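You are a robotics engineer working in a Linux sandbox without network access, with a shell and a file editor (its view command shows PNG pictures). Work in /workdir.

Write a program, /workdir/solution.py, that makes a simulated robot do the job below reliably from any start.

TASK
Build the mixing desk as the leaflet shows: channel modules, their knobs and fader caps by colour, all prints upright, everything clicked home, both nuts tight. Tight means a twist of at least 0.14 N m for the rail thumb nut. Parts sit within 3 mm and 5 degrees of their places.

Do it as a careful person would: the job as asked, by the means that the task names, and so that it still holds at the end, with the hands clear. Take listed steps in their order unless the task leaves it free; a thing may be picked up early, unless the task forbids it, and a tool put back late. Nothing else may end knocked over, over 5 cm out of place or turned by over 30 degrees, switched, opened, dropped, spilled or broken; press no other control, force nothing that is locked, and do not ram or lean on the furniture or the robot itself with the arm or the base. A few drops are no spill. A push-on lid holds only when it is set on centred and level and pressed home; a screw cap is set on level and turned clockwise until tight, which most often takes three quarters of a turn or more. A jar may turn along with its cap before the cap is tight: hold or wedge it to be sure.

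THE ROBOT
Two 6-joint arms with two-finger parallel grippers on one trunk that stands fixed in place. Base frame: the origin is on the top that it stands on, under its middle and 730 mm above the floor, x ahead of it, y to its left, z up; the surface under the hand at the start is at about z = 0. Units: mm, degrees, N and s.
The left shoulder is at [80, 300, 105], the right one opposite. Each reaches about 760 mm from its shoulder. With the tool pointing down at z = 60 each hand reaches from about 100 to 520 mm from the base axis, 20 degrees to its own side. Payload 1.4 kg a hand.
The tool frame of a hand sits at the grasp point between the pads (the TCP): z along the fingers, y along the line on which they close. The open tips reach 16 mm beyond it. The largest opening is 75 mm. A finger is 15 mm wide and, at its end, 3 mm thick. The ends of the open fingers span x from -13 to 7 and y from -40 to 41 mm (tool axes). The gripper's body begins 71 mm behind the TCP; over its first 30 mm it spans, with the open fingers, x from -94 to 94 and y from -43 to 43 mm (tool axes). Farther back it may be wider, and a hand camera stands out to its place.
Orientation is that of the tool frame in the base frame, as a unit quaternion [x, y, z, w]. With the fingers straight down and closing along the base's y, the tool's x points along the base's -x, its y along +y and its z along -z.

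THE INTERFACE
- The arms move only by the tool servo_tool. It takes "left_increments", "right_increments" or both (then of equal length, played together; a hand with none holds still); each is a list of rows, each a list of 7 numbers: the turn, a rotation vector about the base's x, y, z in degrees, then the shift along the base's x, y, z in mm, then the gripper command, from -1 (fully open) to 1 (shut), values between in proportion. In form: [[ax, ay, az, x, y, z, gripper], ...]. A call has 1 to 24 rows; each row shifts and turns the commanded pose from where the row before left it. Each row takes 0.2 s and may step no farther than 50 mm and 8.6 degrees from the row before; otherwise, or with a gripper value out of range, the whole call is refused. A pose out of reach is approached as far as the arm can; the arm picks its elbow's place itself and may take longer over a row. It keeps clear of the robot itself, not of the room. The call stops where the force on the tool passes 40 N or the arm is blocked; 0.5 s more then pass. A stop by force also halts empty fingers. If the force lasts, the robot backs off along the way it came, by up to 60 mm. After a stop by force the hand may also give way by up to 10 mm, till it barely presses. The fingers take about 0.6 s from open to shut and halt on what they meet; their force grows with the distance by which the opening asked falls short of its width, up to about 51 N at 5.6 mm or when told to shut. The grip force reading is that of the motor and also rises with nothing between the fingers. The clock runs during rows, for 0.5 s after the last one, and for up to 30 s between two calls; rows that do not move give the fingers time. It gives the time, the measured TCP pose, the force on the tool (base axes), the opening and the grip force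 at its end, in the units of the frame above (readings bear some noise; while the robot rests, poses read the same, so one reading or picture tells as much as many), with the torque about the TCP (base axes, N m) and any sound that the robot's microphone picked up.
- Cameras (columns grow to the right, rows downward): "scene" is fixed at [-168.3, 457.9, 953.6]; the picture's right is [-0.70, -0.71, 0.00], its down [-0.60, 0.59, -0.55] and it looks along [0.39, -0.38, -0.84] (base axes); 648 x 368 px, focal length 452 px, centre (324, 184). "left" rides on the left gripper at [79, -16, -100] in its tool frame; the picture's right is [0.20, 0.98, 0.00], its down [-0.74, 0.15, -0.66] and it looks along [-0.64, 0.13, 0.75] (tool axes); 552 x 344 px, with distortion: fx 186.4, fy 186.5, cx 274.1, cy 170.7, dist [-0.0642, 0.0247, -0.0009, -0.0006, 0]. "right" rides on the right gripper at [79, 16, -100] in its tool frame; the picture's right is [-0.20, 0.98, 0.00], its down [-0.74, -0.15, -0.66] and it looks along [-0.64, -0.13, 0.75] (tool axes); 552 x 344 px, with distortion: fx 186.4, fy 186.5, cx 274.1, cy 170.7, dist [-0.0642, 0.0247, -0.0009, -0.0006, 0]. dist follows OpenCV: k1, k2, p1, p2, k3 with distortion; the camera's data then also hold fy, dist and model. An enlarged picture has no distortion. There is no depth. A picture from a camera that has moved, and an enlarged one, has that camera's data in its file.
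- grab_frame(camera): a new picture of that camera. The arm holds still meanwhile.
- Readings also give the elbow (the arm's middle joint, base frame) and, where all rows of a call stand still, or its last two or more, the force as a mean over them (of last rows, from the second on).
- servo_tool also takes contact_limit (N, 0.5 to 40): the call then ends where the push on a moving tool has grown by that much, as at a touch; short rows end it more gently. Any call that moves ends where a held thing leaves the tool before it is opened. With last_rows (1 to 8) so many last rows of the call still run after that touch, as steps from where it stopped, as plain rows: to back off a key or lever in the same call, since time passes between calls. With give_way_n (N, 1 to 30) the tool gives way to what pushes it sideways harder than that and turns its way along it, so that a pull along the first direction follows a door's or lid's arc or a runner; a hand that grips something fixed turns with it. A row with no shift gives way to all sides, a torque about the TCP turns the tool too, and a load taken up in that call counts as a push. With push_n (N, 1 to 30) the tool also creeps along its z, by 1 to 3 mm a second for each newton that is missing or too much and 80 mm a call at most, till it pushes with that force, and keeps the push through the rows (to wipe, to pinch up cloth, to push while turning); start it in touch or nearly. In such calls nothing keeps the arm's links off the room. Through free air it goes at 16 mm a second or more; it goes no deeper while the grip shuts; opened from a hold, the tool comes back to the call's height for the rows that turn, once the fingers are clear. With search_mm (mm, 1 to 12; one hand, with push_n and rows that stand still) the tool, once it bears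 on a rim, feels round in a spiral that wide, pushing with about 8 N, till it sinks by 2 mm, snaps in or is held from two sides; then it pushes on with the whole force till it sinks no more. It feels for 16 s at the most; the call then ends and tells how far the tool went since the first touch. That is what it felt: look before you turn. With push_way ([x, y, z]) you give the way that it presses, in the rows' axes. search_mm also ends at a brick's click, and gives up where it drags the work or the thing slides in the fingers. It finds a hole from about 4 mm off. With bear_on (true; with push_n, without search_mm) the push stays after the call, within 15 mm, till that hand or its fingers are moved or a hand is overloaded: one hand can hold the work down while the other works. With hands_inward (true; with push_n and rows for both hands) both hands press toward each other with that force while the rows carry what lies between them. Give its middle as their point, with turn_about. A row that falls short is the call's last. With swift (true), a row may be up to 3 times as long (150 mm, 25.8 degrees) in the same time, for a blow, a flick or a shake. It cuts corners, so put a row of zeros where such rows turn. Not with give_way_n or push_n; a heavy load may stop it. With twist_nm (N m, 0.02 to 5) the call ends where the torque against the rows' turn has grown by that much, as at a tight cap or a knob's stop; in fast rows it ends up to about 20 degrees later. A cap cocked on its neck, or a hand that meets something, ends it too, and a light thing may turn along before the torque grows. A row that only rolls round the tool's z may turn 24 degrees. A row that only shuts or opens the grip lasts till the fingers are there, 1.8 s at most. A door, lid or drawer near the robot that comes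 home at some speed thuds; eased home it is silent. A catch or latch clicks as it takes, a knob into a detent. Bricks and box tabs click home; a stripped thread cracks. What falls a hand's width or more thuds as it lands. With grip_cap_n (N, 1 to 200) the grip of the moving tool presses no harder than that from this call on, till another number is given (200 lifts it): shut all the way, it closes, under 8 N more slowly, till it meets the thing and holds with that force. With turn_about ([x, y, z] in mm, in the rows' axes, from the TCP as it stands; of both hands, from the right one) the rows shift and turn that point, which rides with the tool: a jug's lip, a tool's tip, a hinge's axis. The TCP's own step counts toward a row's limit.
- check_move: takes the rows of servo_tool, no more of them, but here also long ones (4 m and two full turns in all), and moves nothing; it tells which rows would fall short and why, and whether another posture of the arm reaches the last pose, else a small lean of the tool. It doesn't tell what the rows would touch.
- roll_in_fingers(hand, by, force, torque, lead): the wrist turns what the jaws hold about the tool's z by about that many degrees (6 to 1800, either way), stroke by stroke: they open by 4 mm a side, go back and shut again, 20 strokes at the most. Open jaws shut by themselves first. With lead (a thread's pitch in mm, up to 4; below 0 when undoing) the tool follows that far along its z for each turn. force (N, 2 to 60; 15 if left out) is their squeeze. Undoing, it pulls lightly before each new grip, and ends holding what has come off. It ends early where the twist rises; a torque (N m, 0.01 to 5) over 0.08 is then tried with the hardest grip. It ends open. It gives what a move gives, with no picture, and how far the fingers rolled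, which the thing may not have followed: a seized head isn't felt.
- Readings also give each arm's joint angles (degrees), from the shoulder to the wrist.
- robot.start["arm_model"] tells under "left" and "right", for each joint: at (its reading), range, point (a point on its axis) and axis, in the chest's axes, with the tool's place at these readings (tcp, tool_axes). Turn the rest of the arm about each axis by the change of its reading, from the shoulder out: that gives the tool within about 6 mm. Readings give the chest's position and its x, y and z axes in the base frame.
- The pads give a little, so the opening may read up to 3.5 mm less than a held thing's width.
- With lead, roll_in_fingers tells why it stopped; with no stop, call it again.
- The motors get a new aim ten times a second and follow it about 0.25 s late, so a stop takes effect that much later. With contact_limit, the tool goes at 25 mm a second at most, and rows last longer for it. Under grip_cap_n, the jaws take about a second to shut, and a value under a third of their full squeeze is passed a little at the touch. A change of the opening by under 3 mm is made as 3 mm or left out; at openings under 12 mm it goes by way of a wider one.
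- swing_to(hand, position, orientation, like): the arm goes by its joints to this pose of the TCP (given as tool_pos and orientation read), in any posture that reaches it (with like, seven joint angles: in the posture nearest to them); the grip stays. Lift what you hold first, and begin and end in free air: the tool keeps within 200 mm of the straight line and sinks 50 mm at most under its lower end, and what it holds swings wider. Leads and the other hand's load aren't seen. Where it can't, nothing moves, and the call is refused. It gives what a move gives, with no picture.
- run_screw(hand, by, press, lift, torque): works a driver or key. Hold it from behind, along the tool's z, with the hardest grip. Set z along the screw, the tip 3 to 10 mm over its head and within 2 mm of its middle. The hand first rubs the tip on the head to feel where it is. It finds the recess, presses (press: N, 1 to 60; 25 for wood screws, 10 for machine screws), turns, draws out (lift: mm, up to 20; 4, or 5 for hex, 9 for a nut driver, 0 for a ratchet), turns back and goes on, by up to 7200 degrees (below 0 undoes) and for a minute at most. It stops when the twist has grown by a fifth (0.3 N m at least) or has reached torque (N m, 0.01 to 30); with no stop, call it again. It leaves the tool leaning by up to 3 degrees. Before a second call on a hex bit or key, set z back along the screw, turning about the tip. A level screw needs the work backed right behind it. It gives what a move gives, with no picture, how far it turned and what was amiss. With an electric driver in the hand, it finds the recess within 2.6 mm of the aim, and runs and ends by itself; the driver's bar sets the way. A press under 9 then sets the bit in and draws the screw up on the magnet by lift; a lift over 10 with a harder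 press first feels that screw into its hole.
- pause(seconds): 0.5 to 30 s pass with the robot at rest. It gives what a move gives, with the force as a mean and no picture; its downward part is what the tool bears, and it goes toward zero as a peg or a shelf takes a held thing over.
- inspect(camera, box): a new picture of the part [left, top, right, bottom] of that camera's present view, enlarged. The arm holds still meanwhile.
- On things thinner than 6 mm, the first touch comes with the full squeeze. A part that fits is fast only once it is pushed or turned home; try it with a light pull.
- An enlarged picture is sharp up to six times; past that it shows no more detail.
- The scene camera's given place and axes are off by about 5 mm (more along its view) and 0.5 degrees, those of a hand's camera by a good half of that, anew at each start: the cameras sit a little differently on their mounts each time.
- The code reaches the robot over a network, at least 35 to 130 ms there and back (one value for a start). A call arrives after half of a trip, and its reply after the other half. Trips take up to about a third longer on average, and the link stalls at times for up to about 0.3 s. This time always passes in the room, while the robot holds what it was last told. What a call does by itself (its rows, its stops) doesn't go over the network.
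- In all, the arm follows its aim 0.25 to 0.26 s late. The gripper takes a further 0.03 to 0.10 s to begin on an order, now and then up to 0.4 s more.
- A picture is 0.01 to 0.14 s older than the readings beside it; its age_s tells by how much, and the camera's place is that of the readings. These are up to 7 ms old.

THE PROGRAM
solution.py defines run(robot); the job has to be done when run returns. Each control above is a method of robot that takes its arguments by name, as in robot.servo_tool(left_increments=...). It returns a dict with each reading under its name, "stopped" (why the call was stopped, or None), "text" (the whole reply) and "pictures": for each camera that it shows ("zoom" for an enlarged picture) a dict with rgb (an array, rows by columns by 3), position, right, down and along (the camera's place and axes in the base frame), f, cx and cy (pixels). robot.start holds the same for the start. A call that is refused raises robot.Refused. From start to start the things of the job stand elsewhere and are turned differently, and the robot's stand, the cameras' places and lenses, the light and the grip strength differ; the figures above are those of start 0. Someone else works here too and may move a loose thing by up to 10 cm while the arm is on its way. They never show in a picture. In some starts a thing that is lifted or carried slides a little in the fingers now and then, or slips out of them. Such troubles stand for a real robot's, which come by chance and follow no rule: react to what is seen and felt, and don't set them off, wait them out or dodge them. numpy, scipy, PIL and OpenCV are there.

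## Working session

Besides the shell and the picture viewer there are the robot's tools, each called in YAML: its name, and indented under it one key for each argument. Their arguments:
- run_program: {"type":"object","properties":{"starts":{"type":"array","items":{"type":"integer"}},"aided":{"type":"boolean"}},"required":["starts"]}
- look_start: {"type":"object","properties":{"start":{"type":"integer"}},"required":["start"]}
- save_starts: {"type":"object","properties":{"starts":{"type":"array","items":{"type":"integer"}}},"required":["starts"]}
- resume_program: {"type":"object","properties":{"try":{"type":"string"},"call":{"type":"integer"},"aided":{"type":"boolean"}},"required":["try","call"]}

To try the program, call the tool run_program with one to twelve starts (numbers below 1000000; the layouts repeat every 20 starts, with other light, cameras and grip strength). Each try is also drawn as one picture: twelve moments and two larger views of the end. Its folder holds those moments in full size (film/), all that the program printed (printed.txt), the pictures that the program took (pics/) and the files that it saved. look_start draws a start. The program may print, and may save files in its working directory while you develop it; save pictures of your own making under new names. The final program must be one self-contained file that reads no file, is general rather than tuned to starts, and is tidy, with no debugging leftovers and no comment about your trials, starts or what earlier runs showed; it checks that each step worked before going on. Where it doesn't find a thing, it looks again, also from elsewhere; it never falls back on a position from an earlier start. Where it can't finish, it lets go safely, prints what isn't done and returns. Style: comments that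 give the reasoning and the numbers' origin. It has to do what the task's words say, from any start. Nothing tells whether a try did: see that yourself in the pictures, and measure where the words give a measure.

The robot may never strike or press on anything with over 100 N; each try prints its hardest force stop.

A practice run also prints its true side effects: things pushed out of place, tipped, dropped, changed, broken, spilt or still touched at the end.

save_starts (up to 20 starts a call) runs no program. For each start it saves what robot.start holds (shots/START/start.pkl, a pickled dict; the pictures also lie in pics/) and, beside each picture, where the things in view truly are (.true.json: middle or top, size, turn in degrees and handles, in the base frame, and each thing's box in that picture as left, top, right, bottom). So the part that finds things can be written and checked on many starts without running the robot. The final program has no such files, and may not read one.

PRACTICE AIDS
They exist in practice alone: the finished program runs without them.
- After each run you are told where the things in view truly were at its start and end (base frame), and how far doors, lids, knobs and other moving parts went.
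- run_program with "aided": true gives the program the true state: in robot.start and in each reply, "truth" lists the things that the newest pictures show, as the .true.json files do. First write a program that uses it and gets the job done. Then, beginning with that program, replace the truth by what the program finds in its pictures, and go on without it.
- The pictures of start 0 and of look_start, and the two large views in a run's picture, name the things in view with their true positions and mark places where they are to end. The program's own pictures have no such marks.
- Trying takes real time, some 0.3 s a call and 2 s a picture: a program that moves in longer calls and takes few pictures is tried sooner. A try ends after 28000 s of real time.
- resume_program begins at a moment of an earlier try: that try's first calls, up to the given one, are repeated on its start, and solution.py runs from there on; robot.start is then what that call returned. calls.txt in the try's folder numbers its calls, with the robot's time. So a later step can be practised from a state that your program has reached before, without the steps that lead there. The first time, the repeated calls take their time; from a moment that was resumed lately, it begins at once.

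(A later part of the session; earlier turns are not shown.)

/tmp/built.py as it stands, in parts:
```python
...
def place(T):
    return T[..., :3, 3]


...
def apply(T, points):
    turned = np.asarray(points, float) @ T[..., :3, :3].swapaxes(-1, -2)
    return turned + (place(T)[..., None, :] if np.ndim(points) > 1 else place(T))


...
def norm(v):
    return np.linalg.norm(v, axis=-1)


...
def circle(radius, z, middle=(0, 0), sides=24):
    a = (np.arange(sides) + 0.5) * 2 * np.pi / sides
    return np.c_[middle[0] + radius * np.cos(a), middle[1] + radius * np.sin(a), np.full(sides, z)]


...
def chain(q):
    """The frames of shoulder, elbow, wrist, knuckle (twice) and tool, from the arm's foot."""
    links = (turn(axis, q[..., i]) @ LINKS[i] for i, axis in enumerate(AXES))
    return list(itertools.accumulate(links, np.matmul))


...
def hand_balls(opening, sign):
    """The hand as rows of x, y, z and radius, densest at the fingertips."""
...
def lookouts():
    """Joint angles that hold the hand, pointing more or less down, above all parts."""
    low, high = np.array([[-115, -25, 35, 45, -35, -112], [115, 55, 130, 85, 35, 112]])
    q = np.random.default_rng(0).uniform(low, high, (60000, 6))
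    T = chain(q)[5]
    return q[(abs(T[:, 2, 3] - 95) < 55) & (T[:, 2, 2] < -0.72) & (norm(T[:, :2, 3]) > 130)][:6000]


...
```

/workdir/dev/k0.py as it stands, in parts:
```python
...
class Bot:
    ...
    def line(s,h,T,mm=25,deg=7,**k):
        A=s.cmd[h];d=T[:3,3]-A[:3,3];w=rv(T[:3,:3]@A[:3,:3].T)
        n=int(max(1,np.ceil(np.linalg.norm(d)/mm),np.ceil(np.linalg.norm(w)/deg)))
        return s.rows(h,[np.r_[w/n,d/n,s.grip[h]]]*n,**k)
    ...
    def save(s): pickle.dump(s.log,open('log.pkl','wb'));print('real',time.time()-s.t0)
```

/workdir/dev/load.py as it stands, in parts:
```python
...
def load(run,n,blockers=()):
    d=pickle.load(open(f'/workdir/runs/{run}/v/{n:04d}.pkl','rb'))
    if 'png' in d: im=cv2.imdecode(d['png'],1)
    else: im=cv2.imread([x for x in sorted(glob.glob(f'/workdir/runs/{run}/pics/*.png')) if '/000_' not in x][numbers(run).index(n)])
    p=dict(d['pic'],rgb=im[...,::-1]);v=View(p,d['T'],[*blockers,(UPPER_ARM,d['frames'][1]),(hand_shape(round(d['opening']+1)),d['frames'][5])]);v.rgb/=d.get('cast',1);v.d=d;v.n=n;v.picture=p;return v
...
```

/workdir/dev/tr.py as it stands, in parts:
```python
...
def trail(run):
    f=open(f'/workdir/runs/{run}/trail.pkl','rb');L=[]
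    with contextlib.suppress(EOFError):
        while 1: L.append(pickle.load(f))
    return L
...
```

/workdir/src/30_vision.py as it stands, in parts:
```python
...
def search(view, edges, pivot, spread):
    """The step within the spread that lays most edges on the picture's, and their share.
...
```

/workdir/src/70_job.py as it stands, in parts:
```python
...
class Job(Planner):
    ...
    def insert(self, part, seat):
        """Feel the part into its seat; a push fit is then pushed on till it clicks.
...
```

```bash
cd /workdir; cat > /tmp/pr3.py <<'E'
import sys,re,collections;sys.path.insert(0,'/workdir/dev')
from load import *
O=pickle.load(open('/workdir/runs/036_start19/probe.pkl','rb'))
print(collections.Counter(re.search(r'\(row \d+: ([^;]*)',o[3]).group(1) if 'short' in o[3] else o[3][:30] for o in O))
G=[];B=[]
for s,way,g,t in O:
    m=re.search(r'\(row (\d+): ([^;]*); short by ([\d.]+) mm and ([\d.]+)',t)
    if not m:
        if 'every' in t: G+=[(s,g,*q) for q in way[6::2]]
        continue
    k=int(m.group(1))
    G+=[(s,g,*q) for q in way[k-1:5:-2]]
    if 'body' in m.group(2): B.append((s,g,*way[k],float(m.group(3)),float(m.group(4)),k,*way[k-1]))
G,B=np.array(G),np.array(B);print(G.shape,B.shape)
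np.savez('/tmp/pr3.npz',G=G,B=B)
print(np.histogram(B[:,8],10),np.bincount(B[:,10].astype(int)))
np.set_printoptions(suppress=True,linewidth=200)
for b in B[:30]:
    T=at(60,300*b[0],105)@chain(b[2:8])[5]
    print(b[:11].round(1),place(T).round())
E
python /tmp/pr3.py
```

```text
Counter({'every row is in reach': 923, "the arm would meet the robot's body": 477})
(12379, 8) (477, 17)
(array([299, 146,  10,   7,   3,   4,   2,   2,   2,   2]), array([  3. ,  16.4,  29.8,  43.2,  56.6,  70. ,  83.4,  96.8, 110.2, 123.6, 137. ])) [ 0  0  0  0  3 50  6  3  6  2  5  3  2  4  2  0  7 10 25 34 44 67 76 65 63]
[  -1.     0.3 -123.2   10.7  131.4   71.4  -24.   -65.5   20.     4.    19. ] [  21. -416.   16.]
[ -1.    0.3  22.4 -40.7 142.4  79.5  36.   88.7  20.    2.   23. ] [ 170. -322.   80.]
[ -1.    0.1  38.5  -4.1 157.7  52.9  34.1 -36.4   6.    1.   23. ] [ 166. -362.   15.]
[ -1.   -0.3 -11.    5.8 134.5  64.  -14.8 -11.9  17.    3.   18. ] [ 177. -288.   19.]
[ -1.    0.9  46.7 -13.3 137.2  61.9 -40.6 -39.9  11.    1.   23. ] [  93. -138.   61.]
[ -1.   -0.4 -68.5 -31.1 151.9  64.9 -35.5  74.2  10.    1.   21. ] [ 217. -340.   74.]
[  -1.     0.1 -107.7  -34.8  155.1   42.3  -40.9    5.7   17.     1.    23. ] [ 128. -457.   49.]
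[ -1.   -0.5  80.4 -11.7 136.6  20.7 -16.4 -26.6  18.    0.   21. ] [83.  5. 53.]
[ -1.    0.7 -83.  -29.2 140.6  73.8  -4.3  43.3  23.    3.   19. ] [ 113. -382.   68.]
[ -1.   -0.8  51.4 -21.5 137.9  68.9 -18.4 -36.7  15.    2.   19. ] [ 108. -195.   60.]
[ -1.    0.6 -98.1 -25.7 137.1  70.8  14.9  18.4   4.    0.   21. ] [  16. -400.   73.]
[ -1.    0.2 -30.9  -0.3 132.1  68.2 -49.3 -27.2   6.    1.   20. ] [ 236. -273.   78.]
[ -1.    0.7 -87.2   4.9 132.6  67.7   4.6  32.   20.    4.   20. ] [  75. -415.   25.]
[ -1.   -0.8  -9.5 -11.2 148.4  66.7 -53.1 -77.7   4.    1.   23. ] [ 162. -209.   38.]
[ -1.    0.2 -36.8 -10.5 144.6  62.4  42.1  42.1  18.    3.   22. ] [  84. -430.   38.]
[ -1.    0.7 -71.4 -31.4 136.1  81.2  20.6  93.7   4.    1.   20. ] [  79. -412.   82.]
[ -1.    0.8  44.3  -3.1 130.3  79.9  37.6  15.7   8.    2.   20. ] [ 198. -295.   98.]
[  -1.     1.   113.9   -3.9   82.7   68.2   45.7 -113.2    4.     0.     6. ] [ 60.  64. 349.]
[ -1.   -0.8  39.5  18.7 145.9  47.1  48.6  -9.2  20.    3.   24. ] [ 217. -338.    6.]
[ -1.    0.2 -27.3 -32.9 142.   81.5 -28.5  45.2  11.    2.   21. ] [ 162. -233.  107.]
[ -1.    0.8  35.1 -40.5 140.   82.3 -27.9  29.3  19.    2.   24. ] [  49. -189.  115.]
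[  -1.     0.1  -83.9  -39.5  157.8   45.6  -28.2 -104.2   15.     1.    24. ] [ 119. -468.   17.]
[ -1.    0.4  89.8  -8.1  99.1  65.8 -17.8 -26.9   7.    1.   16. ] [ 29. -13. 188.]
[ -1.    0.8 -82.2 -29.3 136.8  78.4  -9.9 -65.5  16.    2.   19. ] [  63. -400.   77.]
[ -1.    0.5  51.  -13.8 144.6  67.8  48.6  61.1   7.    1.   20. ] [ 196. -290.   52.]
[ -1.   -0.8  25.3  18.  131.1  75.8 -26.9 -63.1  17.    4.   23. ] [ 129. -223.   21.]
[ -1.    0.1 -22.8 -17.6 144.2  59.8  15.2  21.9  16.    2.   24. ] [ 146. -366.   26.]
[ -1.   -0.8 114.5  -5.   80.   70.   -7.  -47.9 112.   28.    5. ] [-67.   8. 273.]
[ -1.   -0.8  65.9 -18.3 137.9  80.3  10.2  84.9  19.    3.   24. ] [  85. -210.   57.]
[ -1.    0.2  24.3   4.6 136.6  73.5  -3.7   5.8  15.    3.   20. ] [ 116. -258.   43.]
```

```bash
cd /workdir; cat > /tmp/pr4.py <<'E'
import sys,re;sys.path.insert(0,'/workdir/dev')
from load import *
from scipy.optimize import minimize
np.set_printoptions(suppress=True,linewidth=200,precision=1)
D=np.load('/tmp/pr3.npz');G,B=D['G'],D['B']
Q=np.vstack([G[:,2:8],B[:,2:8]]);S=np.r_[G[:,0],B[:,0]];good=np.arange(len(Q))<len(G)
foot=np.array([at(60,300*s,105) for s in S])
F=[foot@f for f in chain(Q)]
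def cap(P,a,b):
    a,b=np.array(a,float),np.array(b,float);t=np.clip((P-a)@(b-a)/((b-a)@(b-a)),0,1);return norm(P-a-t[...,None]*(b-a))
def gaps(x,k):
    T=F[5][k];H=np.linspace(x[:3],x[3:6],6);H[:,1]=0
    pts=apply(T,H);pts_=pts*np.c_[np.ones(len(T)),S[k],np.ones(len(T))][:,None]
    own=apply(inv(F[1][k])@T,H)
    fore=np.linspace(place(F[1][k]),place(F[2][k]),6,axis=1);wr=np.linspace(place(F[2][k]),place(F[3][k]),3,axis=1)
    return np.stack([cap(pts_,(x[6],300,-50),(x[6],300,x[7])).min(-1)-x[8],
      cap(own,(x[9],0,-264),(x[9],0,0)).min(-1)-x[10],
      cap(pts,(x[11],0,-50),(x[11],0,900)).min(-1)-x[12],
      cap(np.concatenate([fore,wr],1),(x[11],0,-50),(x[11],0,900)).min(-1)-x[13],
      cap(pts,(x[14],-x[15],x[16]),(x[14],x[15],x[16])).min(-1)-x[17]],-1)
x=np.array([-69,0,-23,41,0,-115, 60,105,150, 0,100, 0,120,80, 0,100,50,100.])
al=np.arange(len(Q))
for it in range(2):
    g=gaps(x,al).min(-1);k=np.flatnonzero(~good|(g<35))
    def loss(x):
        g=gaps(x,k).min(-1);return (np.log1p(np.exp(np.clip(np.where(good[k],-g,g)/2,-30,30)))**.8).sum()
    x=minimize(loss,x,method='Powell',options=dict(maxfev=2500)).x
    g=gaps(x,al);print(x,(g.min(-1)[good]<0).sum(),(g.min(-1)[~good]>0).sum(),np.bincount(g[~good].argmin(-1)))
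m=g.min(-1)
print('bad gaps',np.sort(m[~good])[::-1][:40]);print('good gaps',np.sort(m[good])[:40])
for k in np.flatnonzero(~good&(m>3))[:25]: print(S[k],Q[k].round(),g[k].round(),place(F[5][k]).round())
np.save('/tmp/x4.npy',x)
E
time python /tmp/pr4.py
```

```text
[  10.3    2.6  -89.   -46.9    0.   -60.7   25.4   25.2  169.    11.8   99.4 -103.8  120.2   85.5    8.1    0.1   60.4  109.6] 145 166 [136 233  77  14  17]
[  10.3    2.6  -89.1  -46.8    0.   -60.6   25.3   25.2  169.    11.8   99.4 -103.7  120.2   85.5    8.2    0.    60.2  109.9] 145 165 [136 233  77  14  17]
bad gaps [45.1 41.6 36.4 34.1 34.  33.2 32.9 30.  28.3 28.3 27.8 27.8 27.3 27.2 26.  25.2 25.2 24.7 24.5 24.1 23.4 23.4 23.3 22.3 22.1 21.1 20.8 20.6 19.2 19.1 18.9 18.9 18.7 18.  17.5 17.4 17.4 17.2 17.2
 17.1]
good gaps [-54.5 -38.9 -32.  -30.  -28.5 -27.4 -27.  -26.6 -26.4 -26.4 -24.3 -24.1 -23.  -22.6 -21.7 -21.3 -20.5 -20.4 -20.3 -20.1 -19.7 -19.2 -19.2 -19.  -18.5 -18.3 -18.  -17.7 -17.2 -16.6 -16.3 -16.1 -15.6
 -15.5 -14.8 -14.6 -13.9 -13.8 -13.8 -13.4]
-1.0 [-11.   6. 135.  64. -15. -12.] [ 20.   7. 318. 288. 262.] [ 177. -288.   19.]
-1.0 [ 47. -13. 137.  62. -41. -40.] [ 22.  12. 146. 239.  74.] [  93. -138.   61.]
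-1.0 [-31.  -0. 132.  68. -49. -27.] [ 46.  23. 340. 272. 290.] [ 236. -273.   78.]
-1.0 [-87.   5. 133.  68.   5.  32.] [  9.  16. 364. 295. 344.] [  75. -415.   25.]
-1.0 [ 44.  -3. 130.  80.  38.  16.] [ 44.   3. 246. 244. 198.] [ 198. -295.   98.]
-1.0 [ 39.  19. 146.  47.  49.  -9.] [  5.  16. 283. 253. 220.] [ 217. -338.    6.]
-1.0 [ -84.  -39.  158.   46.  -28. -104.] [  4.  24. 366. 127. 342.] [ 119. -468.   17.]
-1.0 [ 90.  -8.  99.  66. -18. -27.] [173. 134.  11.  85.  94.] [ 29. -13. 188.]
-1.0 [ 25.  18. 131.  76. -27. -63.] [ 16.  17. 223. 277. 146.] [ 129. -223.   21.]
-1.0 [86. -6. 97. 71. 13. 87.] [211. 174.  28. 100. 104.] [ 76.  15. 191.]
-1.0 [ 10. -17. 139.  52. -27. -11.] [ 37.  18. 270. 243. 209.] [ 208. -203.   48.]
-1.0 [107. -12. 119.  40.  42. -14.] [146. 136.  20.  17.  56.] [ 87.   8. 168.]
-1.0 [ 61.  15. 129.  75. -21. -32.] [ 17.  13. 131. 204.  55.] [  79. -192.   36.]
-1.0 [ 37.   1. 137.  67.  47.  34.] [ 21.   7. 262. 253. 200.] [ 217. -313.   56.]
-1.0 [ 67.  -5. 137.  60.  43.  21.] [ 23.  16. 194. 182. 131.] [ 206. -214.   53.]
-1.0 [ 26.  -8. 133.  66.  53.  26.] [ 51.  25. 299. 256. 244.] [ 240. -346.   95.]
-1.0 [ 23. -14. 138.  66.  53.  25.] [ 36.   9. 297. 255. 248.] [ 221. -362.   95.]
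-1.0 [-18.  18. 134.  63.   8.  -8.] [ 13.  14. 344. 334. 294.] [ 146. -358.   -1.]
-1.0 [ 61. -24. 130.  79.  49.  14.] [ 61.  14. 228. 203. 202.] [ 215. -266.  150.]
-1.0 [-96.  -1. 133.  69. -27. -16.] [  8.   6. 349. 269. 336.] [ 113. -422.   53.]
-1.0 [98. -7. 91. 70.  1. -2.] [192. 134.   3.  49. 120.] [ 24.  -8. 215.]
-1.0 [ 111.  -11.  104.   57.   45. -105.] [225. 199.   8.  11. 112.] [ 88.  41. 278.]
-1.0 [-58. -11. 146.  69. -36. 108.] [  5.   8. 340. 226. 294.] [ 236. -333.   60.]
-1.0 [ 91.  35. 109.  76.  47.  -9.] [106.  87. 110.  76.  16.] [184. -85.  47.]
-1.0 [ 59.  27. 116.  62. -48.  12.] [ 99.  97. 120. 210.  21.] [ 64. -44.  39.]
real	0m20.192s
user	0m20.333s
sys	0m0.056s
```

```bash
cd /workdir; cat > /tmp/pr5.py <<'E'
import sys,re;sys.path.insert(0,'/workdir/dev')
from load import *
from scipy.optimize import minimize
np.set_printoptions(suppress=True,linewidth=200,precision=1)
D=np.load('/tmp/pr3.npz');G,B=D['G'],D['B']
Q=np.vstack([G[:,2:8],B[:,2:8]]);S=np.r_[G[:,0],B[:,0]];good=np.arange(len(Q))<len(G);g_=np.r_[G[:,1],B[:,1]]
foot=np.array([at(60,300*s,105) for s in S])
F=[foot@f for f in chain(Q)]
def cap(P,a,b):
    a,b=np.array(a,float),np.array(b,float);t=np.clip((P-a)@(b-a)/((b-a)@(b-a)),0,1);return norm(P-a-t[...,None]*(b-a))
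out=np.zeros((len(Q),6))
for s in (-1,1):
    k=S==s;h=hand_balls(50,s)[::3];P=apply(F[5][k],h[:,:3]);r=h[:,3]
    out[k,0]=(cap(P,(60,300*s,-50),(60,300*s,105))-r).min(-1)
    out[k,1]=(cap(apply(inv(F[1][k])@F[5][k],h[:,:3]),(0,0,-264),(0,0,0))-r).min(-1)
    out[k,2]=(cap(P,(0,0,-50),(0,0,900))-r).min(-1)
    fore=np.concatenate([np.linspace(place(F[1][k]),place(F[2][k]),6,axis=1),np.linspace(place(F[2][k]),place(F[3][k]),3,axis=1)],1)
    out[k,3]=cap(fore,(0,0,-50),(0,0,900)).min(-1)
    out[k,4]=cap(fore[:,4:],(60,300*s,-50),(60,300*s,105)).min(-1)
import cv2
im=np.full((800,1600,3),255,np.uint8)
far=(out[:,2]>180)&(out[:,3]>180)
for k in np.argsort(~good):
    c=(0,160,0) if good[k] else (0,0,255)
    if far[k]: cv2.circle(im,(int(out[k,0]*3),800-int(out[k,1]*3)),2,c,-1)
    elif min(out[k,0],out[k,1])>130: cv2.circle(im,(800+int(out[k,2]*3),800-int(out[k,3]*3)),2,c,-1)
for v in range(0,260,50):
    for o in (0,800): cv2.line(im,(o+3*v,0),(o+3*v,800),(200,200,200))
    cv2.line(im,(0,800-3*v),(1600,800-3*v),(200,200,200))
cv2.imwrite('view/a.png',im)
E
python /tmp/pr5.py
```

```text
(no output)
```

View /workdir/view/a.png

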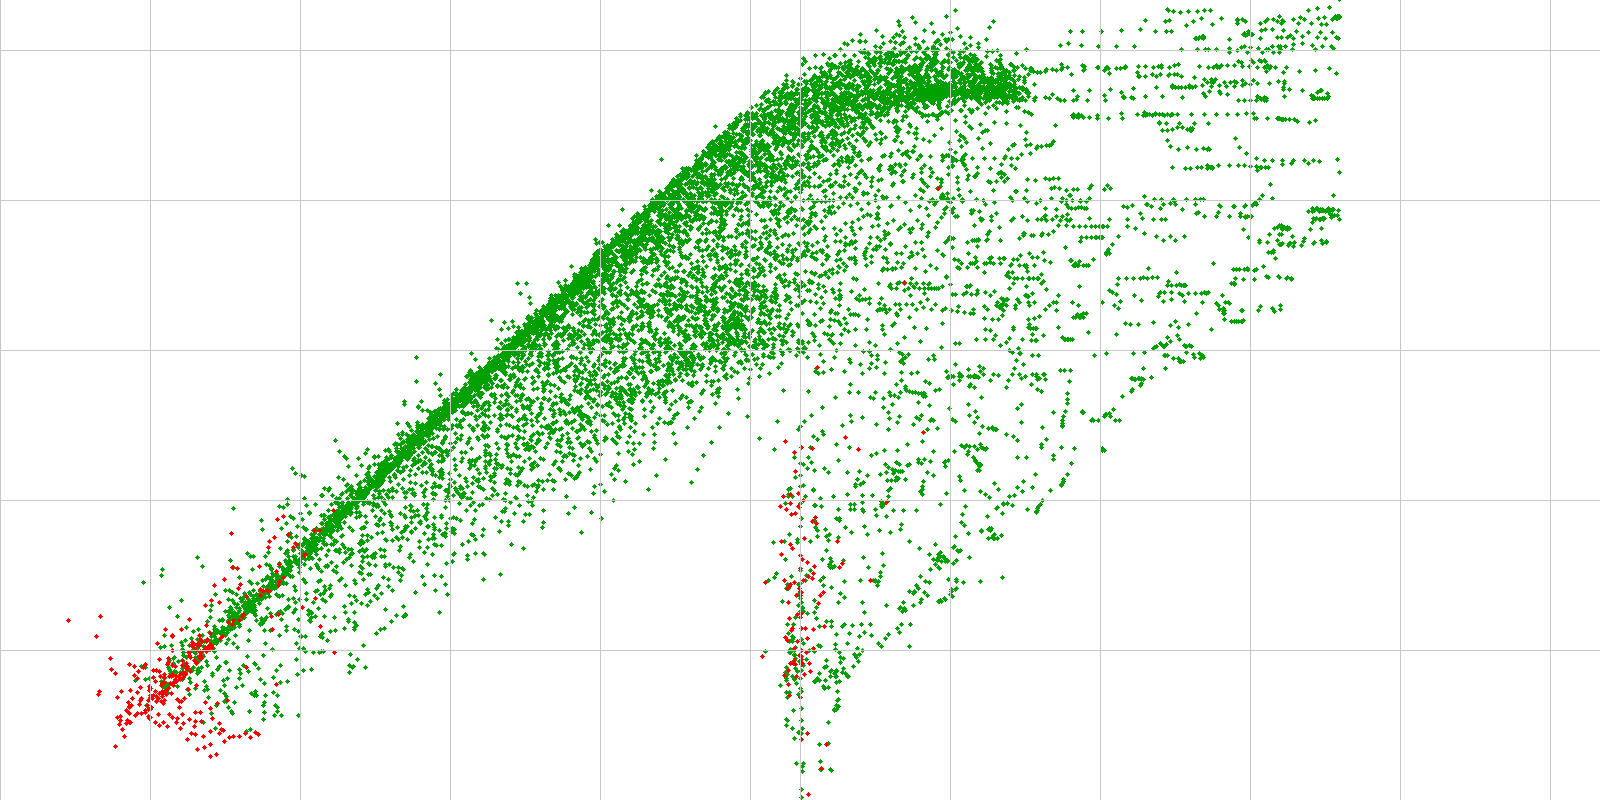

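```bash
cd /workdir; cat > /tmp/pr6.py <<'E'
import sys,re;sys.path.insert(0,'/workdir/dev')
from load import *
from scipy.optimize import minimize
np.set_printoptions(suppress=True,linewidth=200,precision=1)
D=np.load('/tmp/pr3.npz');G,B=D['G'],D['B']
Q=np.vstack([G[:,2:8],B[:,2:8]]);S=np.r_[G[:,0],B[:,0]];good=np.arange(len(Q))<len(G)
F=chain(Q);tip=place(F[5])+np.c_[60+0*S,300*S,105+0*S]
def cap(P,a,b):
    a,b=np.array(a,float),np.array(b,float);t=np.clip((P-a)@(b-a)/((b-a)@(b-a)),0,1);return norm(P-a-t[...,None]*(b-a))
h=hand_balls(50,1)[::3];P=apply(F[5],h[:,:3])
near=(cap(P,(0,0,-150),(0,0,0))-h[:,3]).min(-1)<135
k=near&(abs(tip[:,1])>120)
T=F[5][k];U=inv(F[1][k])@T;good=good[k];S=S[k];Q=Q[k];print(len(T),(~good).sum())
K=int(sys.argv[1])
def gaps(x):
    b=x[5:].reshape(K,4);c=b[None,:,:3]*np.c_[np.ones(len(T)),S,np.ones(len(T))][:,None]
    p=np.einsum('nij,nkj->nki',T[:,:3,:3],c)+T[:,None,:3,3];u=np.einsum('nij,nkj->nki',U[:,:3,:3],c)+U[:,None,:3,3]
    return np.hstack([cap(p,(x[4],0,-150),(x[4],0,x[0]))-b[:,3]-x[1],cap(u,(x[2],0,-264),(x[2],0,0))-b[:,3]-x[3]])
def loss(x,s):
    g=gaps(x);g=-s*np.log(np.exp(-np.clip(g,-100,200)/s).sum(-1));return (np.logaddexp(0,np.where(good,-g,g)/s)*np.where(good,1,2)).sum()+(x[3]-40)**2/100
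rng=np.random.default_rng(K);res=[]
for t in range(8):
    x=np.r_[-20,60,0,40,0,np.c_[rng.uniform(-80,80,K),np.zeros(K),rng.uniform(-150,0,K),np.full(K,45)].ravel()]
    for s in (6,3): x=minimize(loss,x,args=(s,),method='L-BFGS-B',options=dict(maxiter=80)).x
    g=gaps(x);m=g.min(-1);res.append((loss(x,3),x))
    print(round(res[-1][0]),(m[good]<0).sum(),(m[~good]>0).sum(),x[:5],x[5:].reshape(K,4).round().tolist(),np.bincount(g[~good].argmin(-1),minlength=2*K),np.sort(m[~good])[::-1][:5],np.sort(m[good])[:3],flush=True)
E
(timeout 500 python /tmp/pr6.py 2 > /tmp/o2 &  OMP_NUM_THREADS=1 timeout 500 python /tmp/pr6.py 4 > /tmp/o4; wait); cat /tmp/o2 /tmp/o4
```

```text
1983 366
708 123 64 [-81.   75.2 -28.7  40.  -36.2] [[-34.0, -2.0, -52.0, 104.0], [92.0, -19.0, -105.0, 39.0]] [132  25 101 108] [32.7 20.8 20.4 19.7 17.1] [-72.8 -44.1 -38. ]
708 123 64 [-81.   75.2 -28.7  40.  -36.2] [[-34.0, -2.0, -52.0, 104.0], [92.0, -19.0, -105.0, 39.0]] [132  25 101 108] [32.7 20.8 20.4 19.7 17.1] [-72.8 -44.1 -38. ]
708 123 64 [-81.   75.2 -28.7  40.  -36.2] [[-34.0, -2.0, -52.0, 104.0], [92.0, -19.0, -105.0, 39.0]] [132  25 101 108] [32.7 20.8 20.4 19.7 17.1] [-72.8 -44.1 -38. ]
708 123 64 [-81.   75.2 -28.7  40.  -36.2] [[-34.0, -2.0, -52.0, 104.0], [92.0, -19.0, -105.0, 39.0]] [132  25 101 108] [32.7 20.8 20.4 19.6 17.1] [-72.8 -44.1 -38. ]
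708 123 64 [-81.   75.2 -28.7  40.  -36.2] [[92.0, -19.0, -105.0, 39.0], [-34.0, -2.0, -52.0, 104.0]] [ 25 132 108 101] [32.7 20.8 20.4 19.7 17.1] [-72.8 -44.1 -38. ]
708 123 64 [-81.   75.3 -28.7  40.  -36.2] [[-34.0, -2.0, -52.0, 104.0], [92.0, -19.0, -105.0, 39.0]] [132  25 101 108] [32.7 20.8 20.4 19.7 17.1] [-72.8 -44.1 -38. ]
708 123 64 [-81.   75.2 -28.8  40.  -36.2] [[-34.0, -2.0, -52.0, 104.0], [92.0, -19.0, -105.0, 39.0]] [132  25 101 108] [32.7 20.8 20.4 19.7 17.1] [-72.8 -44.1 -38. ]
708 123 64 [-81.   75.2 -28.7  40.  -36.2] [[-34.0, -2.0, -52.0, 104.0], [92.0, -19.0, -105.0, 39.0]] [132  25 101 108] [32.7 20.8 20.4 19.7 17.1] [-72.8 -44.1 -38. ]
1983 366
686 121 59 [-82.   81.9 -21.2  40.1 -34.8] [[89.0, -19.0, -107.0, 35.0], [-24.0, -1.0, -52.0, 92.0], [37.0, -6.0, -43.0, 4.0], [-49.0, -2.0, -57.0, 90.0]] [ 21 108   0  37 101  58   0  41] [34.3 21.5 21.4 19.8 17.4] [-71.3 -45.4 -36.6]
686 121 59 [-82.   81.7 -21.3  40.  -34.8] [[89.0, -19.0, -107.0, 35.0], [-24.0, -1.0, -52.0, 92.0], [24.0, -1.0, -13.0, -3.0], [-49.0, -2.0, -57.0, 90.0]] [ 21 108   0  37 101  58   0  41] [34.3 21.5 21.4 19.7 17.4] [-71.3 -45.4 -36.6]
708 123 64 [-81.   75.2 -28.7  40.  -36.2] [[92.0, -19.0, -105.0, 39.0], [19.0, 0.0, -18.0, -0.0], [-34.0, -2.0, -52.0, 104.0], [36.0, -15.0, -107.0, 28.0]] [ 25   0 132   0 108   0 101   0] [32.7 20.8 20.4 19.7 17.1] [-72.8 -44.1 -38. ]
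708 123 64 [-81.   75.2 -28.7  40.  -36.2] [[-9.0, -5.0, -87.0, 40.0], [-7.0, -6.0, -110.0, 32.0], [-34.0, -2.0, -52.0, 104.0], [92.0, -19.0, -105.0, 39.0]] [  0   0 132  25   0   0 101 108] [32.7 20.8 20.4 19.7 17.1] [-72.8 -44.1 -38. ]
682 118 58 [-82.9  77.6 -24.8  38.9 -34.7] [[59.0, -59.0, -88.0, 17.0], [-23.0, -1.0, -50.0, 96.0], [-49.0, -2.0, -56.0, 94.0], [92.0, -19.0, -107.0, 36.0]] [  1 106  35  21   5  57  43  98] [35.5 22.  21.3 19.6 18. ] [-71.8 -45.4 -35.3]
686 116 56 [-84.6  91.3 -11.6  40.1 -39.3] [[53.0, -59.0, -96.0, 8.0], [85.0, -17.0, -109.0, 30.0], [-37.0, 0.0, -58.0, 89.0], [1.0, -35.0, -11.0, 37.0]] [  1  23  76  43   9 107 104   3] [33.9 23.9 18.2 16.9 13.6] [-71.8 -38.6 -35.9]
686 121 59 [-82.   81.8 -21.3  40.  -34.8] [[4.0, -8.0, -43.0, -18.0], [-24.0, -1.0, -52.0, 92.0], [89.0, -19.0, -107.0, 35.0], [-49.0, -2.0, -57.0, 90.0]] [  0 108  21  37   0  58 101  41] [34.3 21.5 21.4 19.8 17.4] [-71.3 -45.4 -36.6]
708 123 64 [-81.   75.2 -28.7  40.  -36.2] [[-34.0, -2.0, -52.0, 104.0], [-44.0, -18.0, -29.0, 35.0], [52.0, -28.0, -96.0, 14.0], [92.0, -19.0, -105.0, 39.0]] [132   0   0  25 101   0   0 108] [32.7 20.8 20.4 19.7 17.1] [-72.8 -44.1 -38. ]
```

```bash
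cd /workdir; cat dev/hook.py; cat > /tmp/pr7.py <<'E'
import sys,re,glob;sys.path.insert(0,'/workdir/dev')
from load import *
np.set_printoptions(suppress=True,linewidth=200,precision=1)
D=np.load('/tmp/pr3.npz');G,B=D['G'],D['B']
Q=np.vstack([G[:,2:8],B[:,2:8]]);S=np.r_[G[:,0],B[:,0]];good=np.arange(len(Q))<len(G)
tip=place(chain(Q)[5])+np.c_[60+0*S,300*S,105+0*S];k=abs(tip[:,1])>120;Q,S,good=Q[k],S[k],good[k]
def cap(P,a,b):
    a,b=np.array(a,float),np.array(b,float);t=np.clip((P-a)@(b-a)/((b-a)@(b-a)),0,1);return norm(P-a-t[...,None]*(b-a))
def gap(Q,S):
    F=chain(Q);out=[]
    for c,r in (((-34,0,-52),104),((92,0,-105),39)):
        out+=[cap(apply(F[5],np.array(c,float)),(-36,0,-150),(-36,0,-81))-r-75,cap(apply(inv(F[1])@F[5],np.array(c,float)),(-29,0,-264),(-29,0,0))-r-40]
    return np.min(out,0)
def gap2(Q,S):
    F=chain(Q);out=[]
    for c,r in (((-34,0,-52),85),((92,0,-105),30)):
        out+=[cap(apply(F[5],np.array(c,float)),(0,0,-150),(0,0,0))-r-50,cap(apply(inv(F[1])@F[5],np.array(c,float)),(0,0,-264),(0,0,0))-r-40]
    return np.min(out,0)
if __name__=='__main__':
  for f in gap,gap2:
    g=f(Q,S);bins=[-200,-40,-30,-20,-10,0,10,20,30,40,60,1000]
    print(bins);print(np.histogram(g[good],bins)[0]);print(np.histogram(g[~good],bins)[0])
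  print(gap(TUCKED[None],1),gap2(TUCKED[None],1),np.sort(gap(lookouts(),1))[[0,10,100,300,1000]])
E
python /tmp/pr7.py
```

```text
"""dev layer: logs pictures with their model poses"""
import core,pickle,time,os
from core import *
T0=time.time()
LOG=open('log.txt','a',buffering=1)
def log(*a): print(f'[{time.time()-T0:5.0f} c{Proxy.n}]',*a,file=LOG)
class Proxy:
    n=0;truth=None
    def __init__(s,r): s._r=r;s.start=r.start;s.Refused=r.Refused;s.last=r.start
    def __getattr__(s,k):
        f=getattr(s._r,k)
        def g(**kw):
            r=f(**kw);Proxy.n+=1
            if 'left_tool_pos' in r: s.last=r
            Proxy.truth=r.get('truth')
            if r.get('stopped'): log('STOPPED',r['stopped'])
            for l in r['text'].splitlines():
                if l.startswith('heard'): log(l)
            return r
        return g
os.makedirs('v',exist_ok=True)
_init=View.__init__
def init(s,picture,T,blockers=()): _init(s,picture,T,blockers);s.picture=picture
View.__init__=init
_look=Arm.look
def look(s,*a,**k):
    v=_look(s,*a,**k);v.n=Proxy.n;v.truth=Proxy.truth
    pickle.dump(dict(truth=v.truth,png=cv2.imencode('.png',v.picture['rgb'][...,::-1])[1],pic={k:x for k,x in v.picture.items() if k!='rgb'},T=v.T,q=s.q,arm=s.name,opening=s.opening,errors=s.errors,cast=s.cast,stand=s.stand,mount=s.mount,frames=s.frames(s.q)),open(f'v/{v.n:04d}.pkl','wb'))
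    return v
Arm.look=look
TRAIL=open('trail.pkl','ab')
_play=Arm.play
def play(s,path,*a,**k):
    a0=s.aim
    try: _play(s,path,*a,**k)
    finally: pickle.dump(('play',Proxy.n,s.name,a0,s.aim,s.q,s.force,s.torque,s.opening),TRAIL);TRAIL.flush()
Arm.play=play
[-200, -40, -30, -20, -10, 0, 10, 20, 30, 40, 60, 1000]
[   2    0    9   34  106  166  196  203  229  573 7980]
[  8   9  58 102 111  62  13   3   0   0   0]
[-200, -40, -30, -20, -10, 0, 10, 20, 30, 40, 60, 1000]
[   0    7   36   79  141  204  195  234  293  659 7650]
[ 3 40 80 91 78 33 17 17  7  0  0]
[68.2] [48.2] [ 16.5  32.2  61.   85.2 117.5]
```

```bash
cd /workdir; cat > /tmp/pr8.py <<'E'
import sys;sys.path.insert(0,'/tmp')
from pr7 import *
bins=[-200,-20,-10,0,10,20,30,40,60,1000];print(bins)
for d in sorted(glob.glob('runs/03[02]_*/trail.pkl')):
    f=open(d,'rb');R=[]
    while True:
        try: R.append(pickle.load(f))
        except Exception: break
    Q=np.array([r[5] for r in R]);g=gap(Q,1);n=np.array([r[1] for r in R])
    print(d[5:18],np.histogram(g,bins)[0],n[g<15][[0,-1]] if (g<15).any() else '')
E
python /tmp/pr8.py; grep -l "out of reach" runs/03[0-3]_*/calls.txt | head; grep -h "out of reach" runs/03*/calls.txt | head -3
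```

```text
[-200, -20, -10, 0, 10, 20, 30, 40, 60, 1000]
030_start120/ [  0   0   0  13   6  10   4  26 919] [769 804]
030_start121/ [  0   2   4   1   0   0   2  18 768] [711 718]
030_start122/ [  0   0   0   0   0  10   5   7 950] 
030_start125/ [  0   0   0   6   3   3   4  18 638] [651 700]
030_start127/ [ 21  10   6   1   3   3   0  10 665] [533 747]
030_start130/ [  0   0   0   0   0  11   3   2 655] 
030_start132/ [  0   3   0   7   1   0  10  14 564] [542 570]
030_start134/ [  0   0   0   0   0   0   0   0 711] 
030_start135/ [  0   0   0   0   5   1   4   2 699] [589 589]
030_start136/ [  0   0   0   9   8  11   4   8 762] [529 856]
030_start137/ [  0   6  18  18   5   9   4  12 776] [603 870]
030_start139/ [  0  11  10  10   7   5  39  24 793] [492 971]
032_start160/ [  0   0   6  14   4  12   6   8 686] [595 639]
032_start161/ [  0   1   5   3   5   0  13   6 629] [528 701]
032_start163/ [  0   0   0   0   0   7  12  33 664] 
032_start165/ [  0   0   0   7  12   0   1  19 712] [843 916]
032_start167/ [  9   0   9   5   2   0   0  17 661] [444 605]
032_start169/ [  0   0   0   0   0   5   1   8 666] 
032_start170/ [  0   0   0   0   3   3   0   3 589] 
032_start172/ [  0   3   7   4   1   0  15   7 622] [544 603]
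032_start174/ [  0   0   0   0   0   0   0   0 616] 
032_start175/ [  0   0   0   0   6   0   0   5 825] [649 653]
032_start176/ [  0   0   0   2  16   4   5   1 729] [706 712]
032_start179/ [  6   5  13   2   4   2   0   9 692] [548 772]
```

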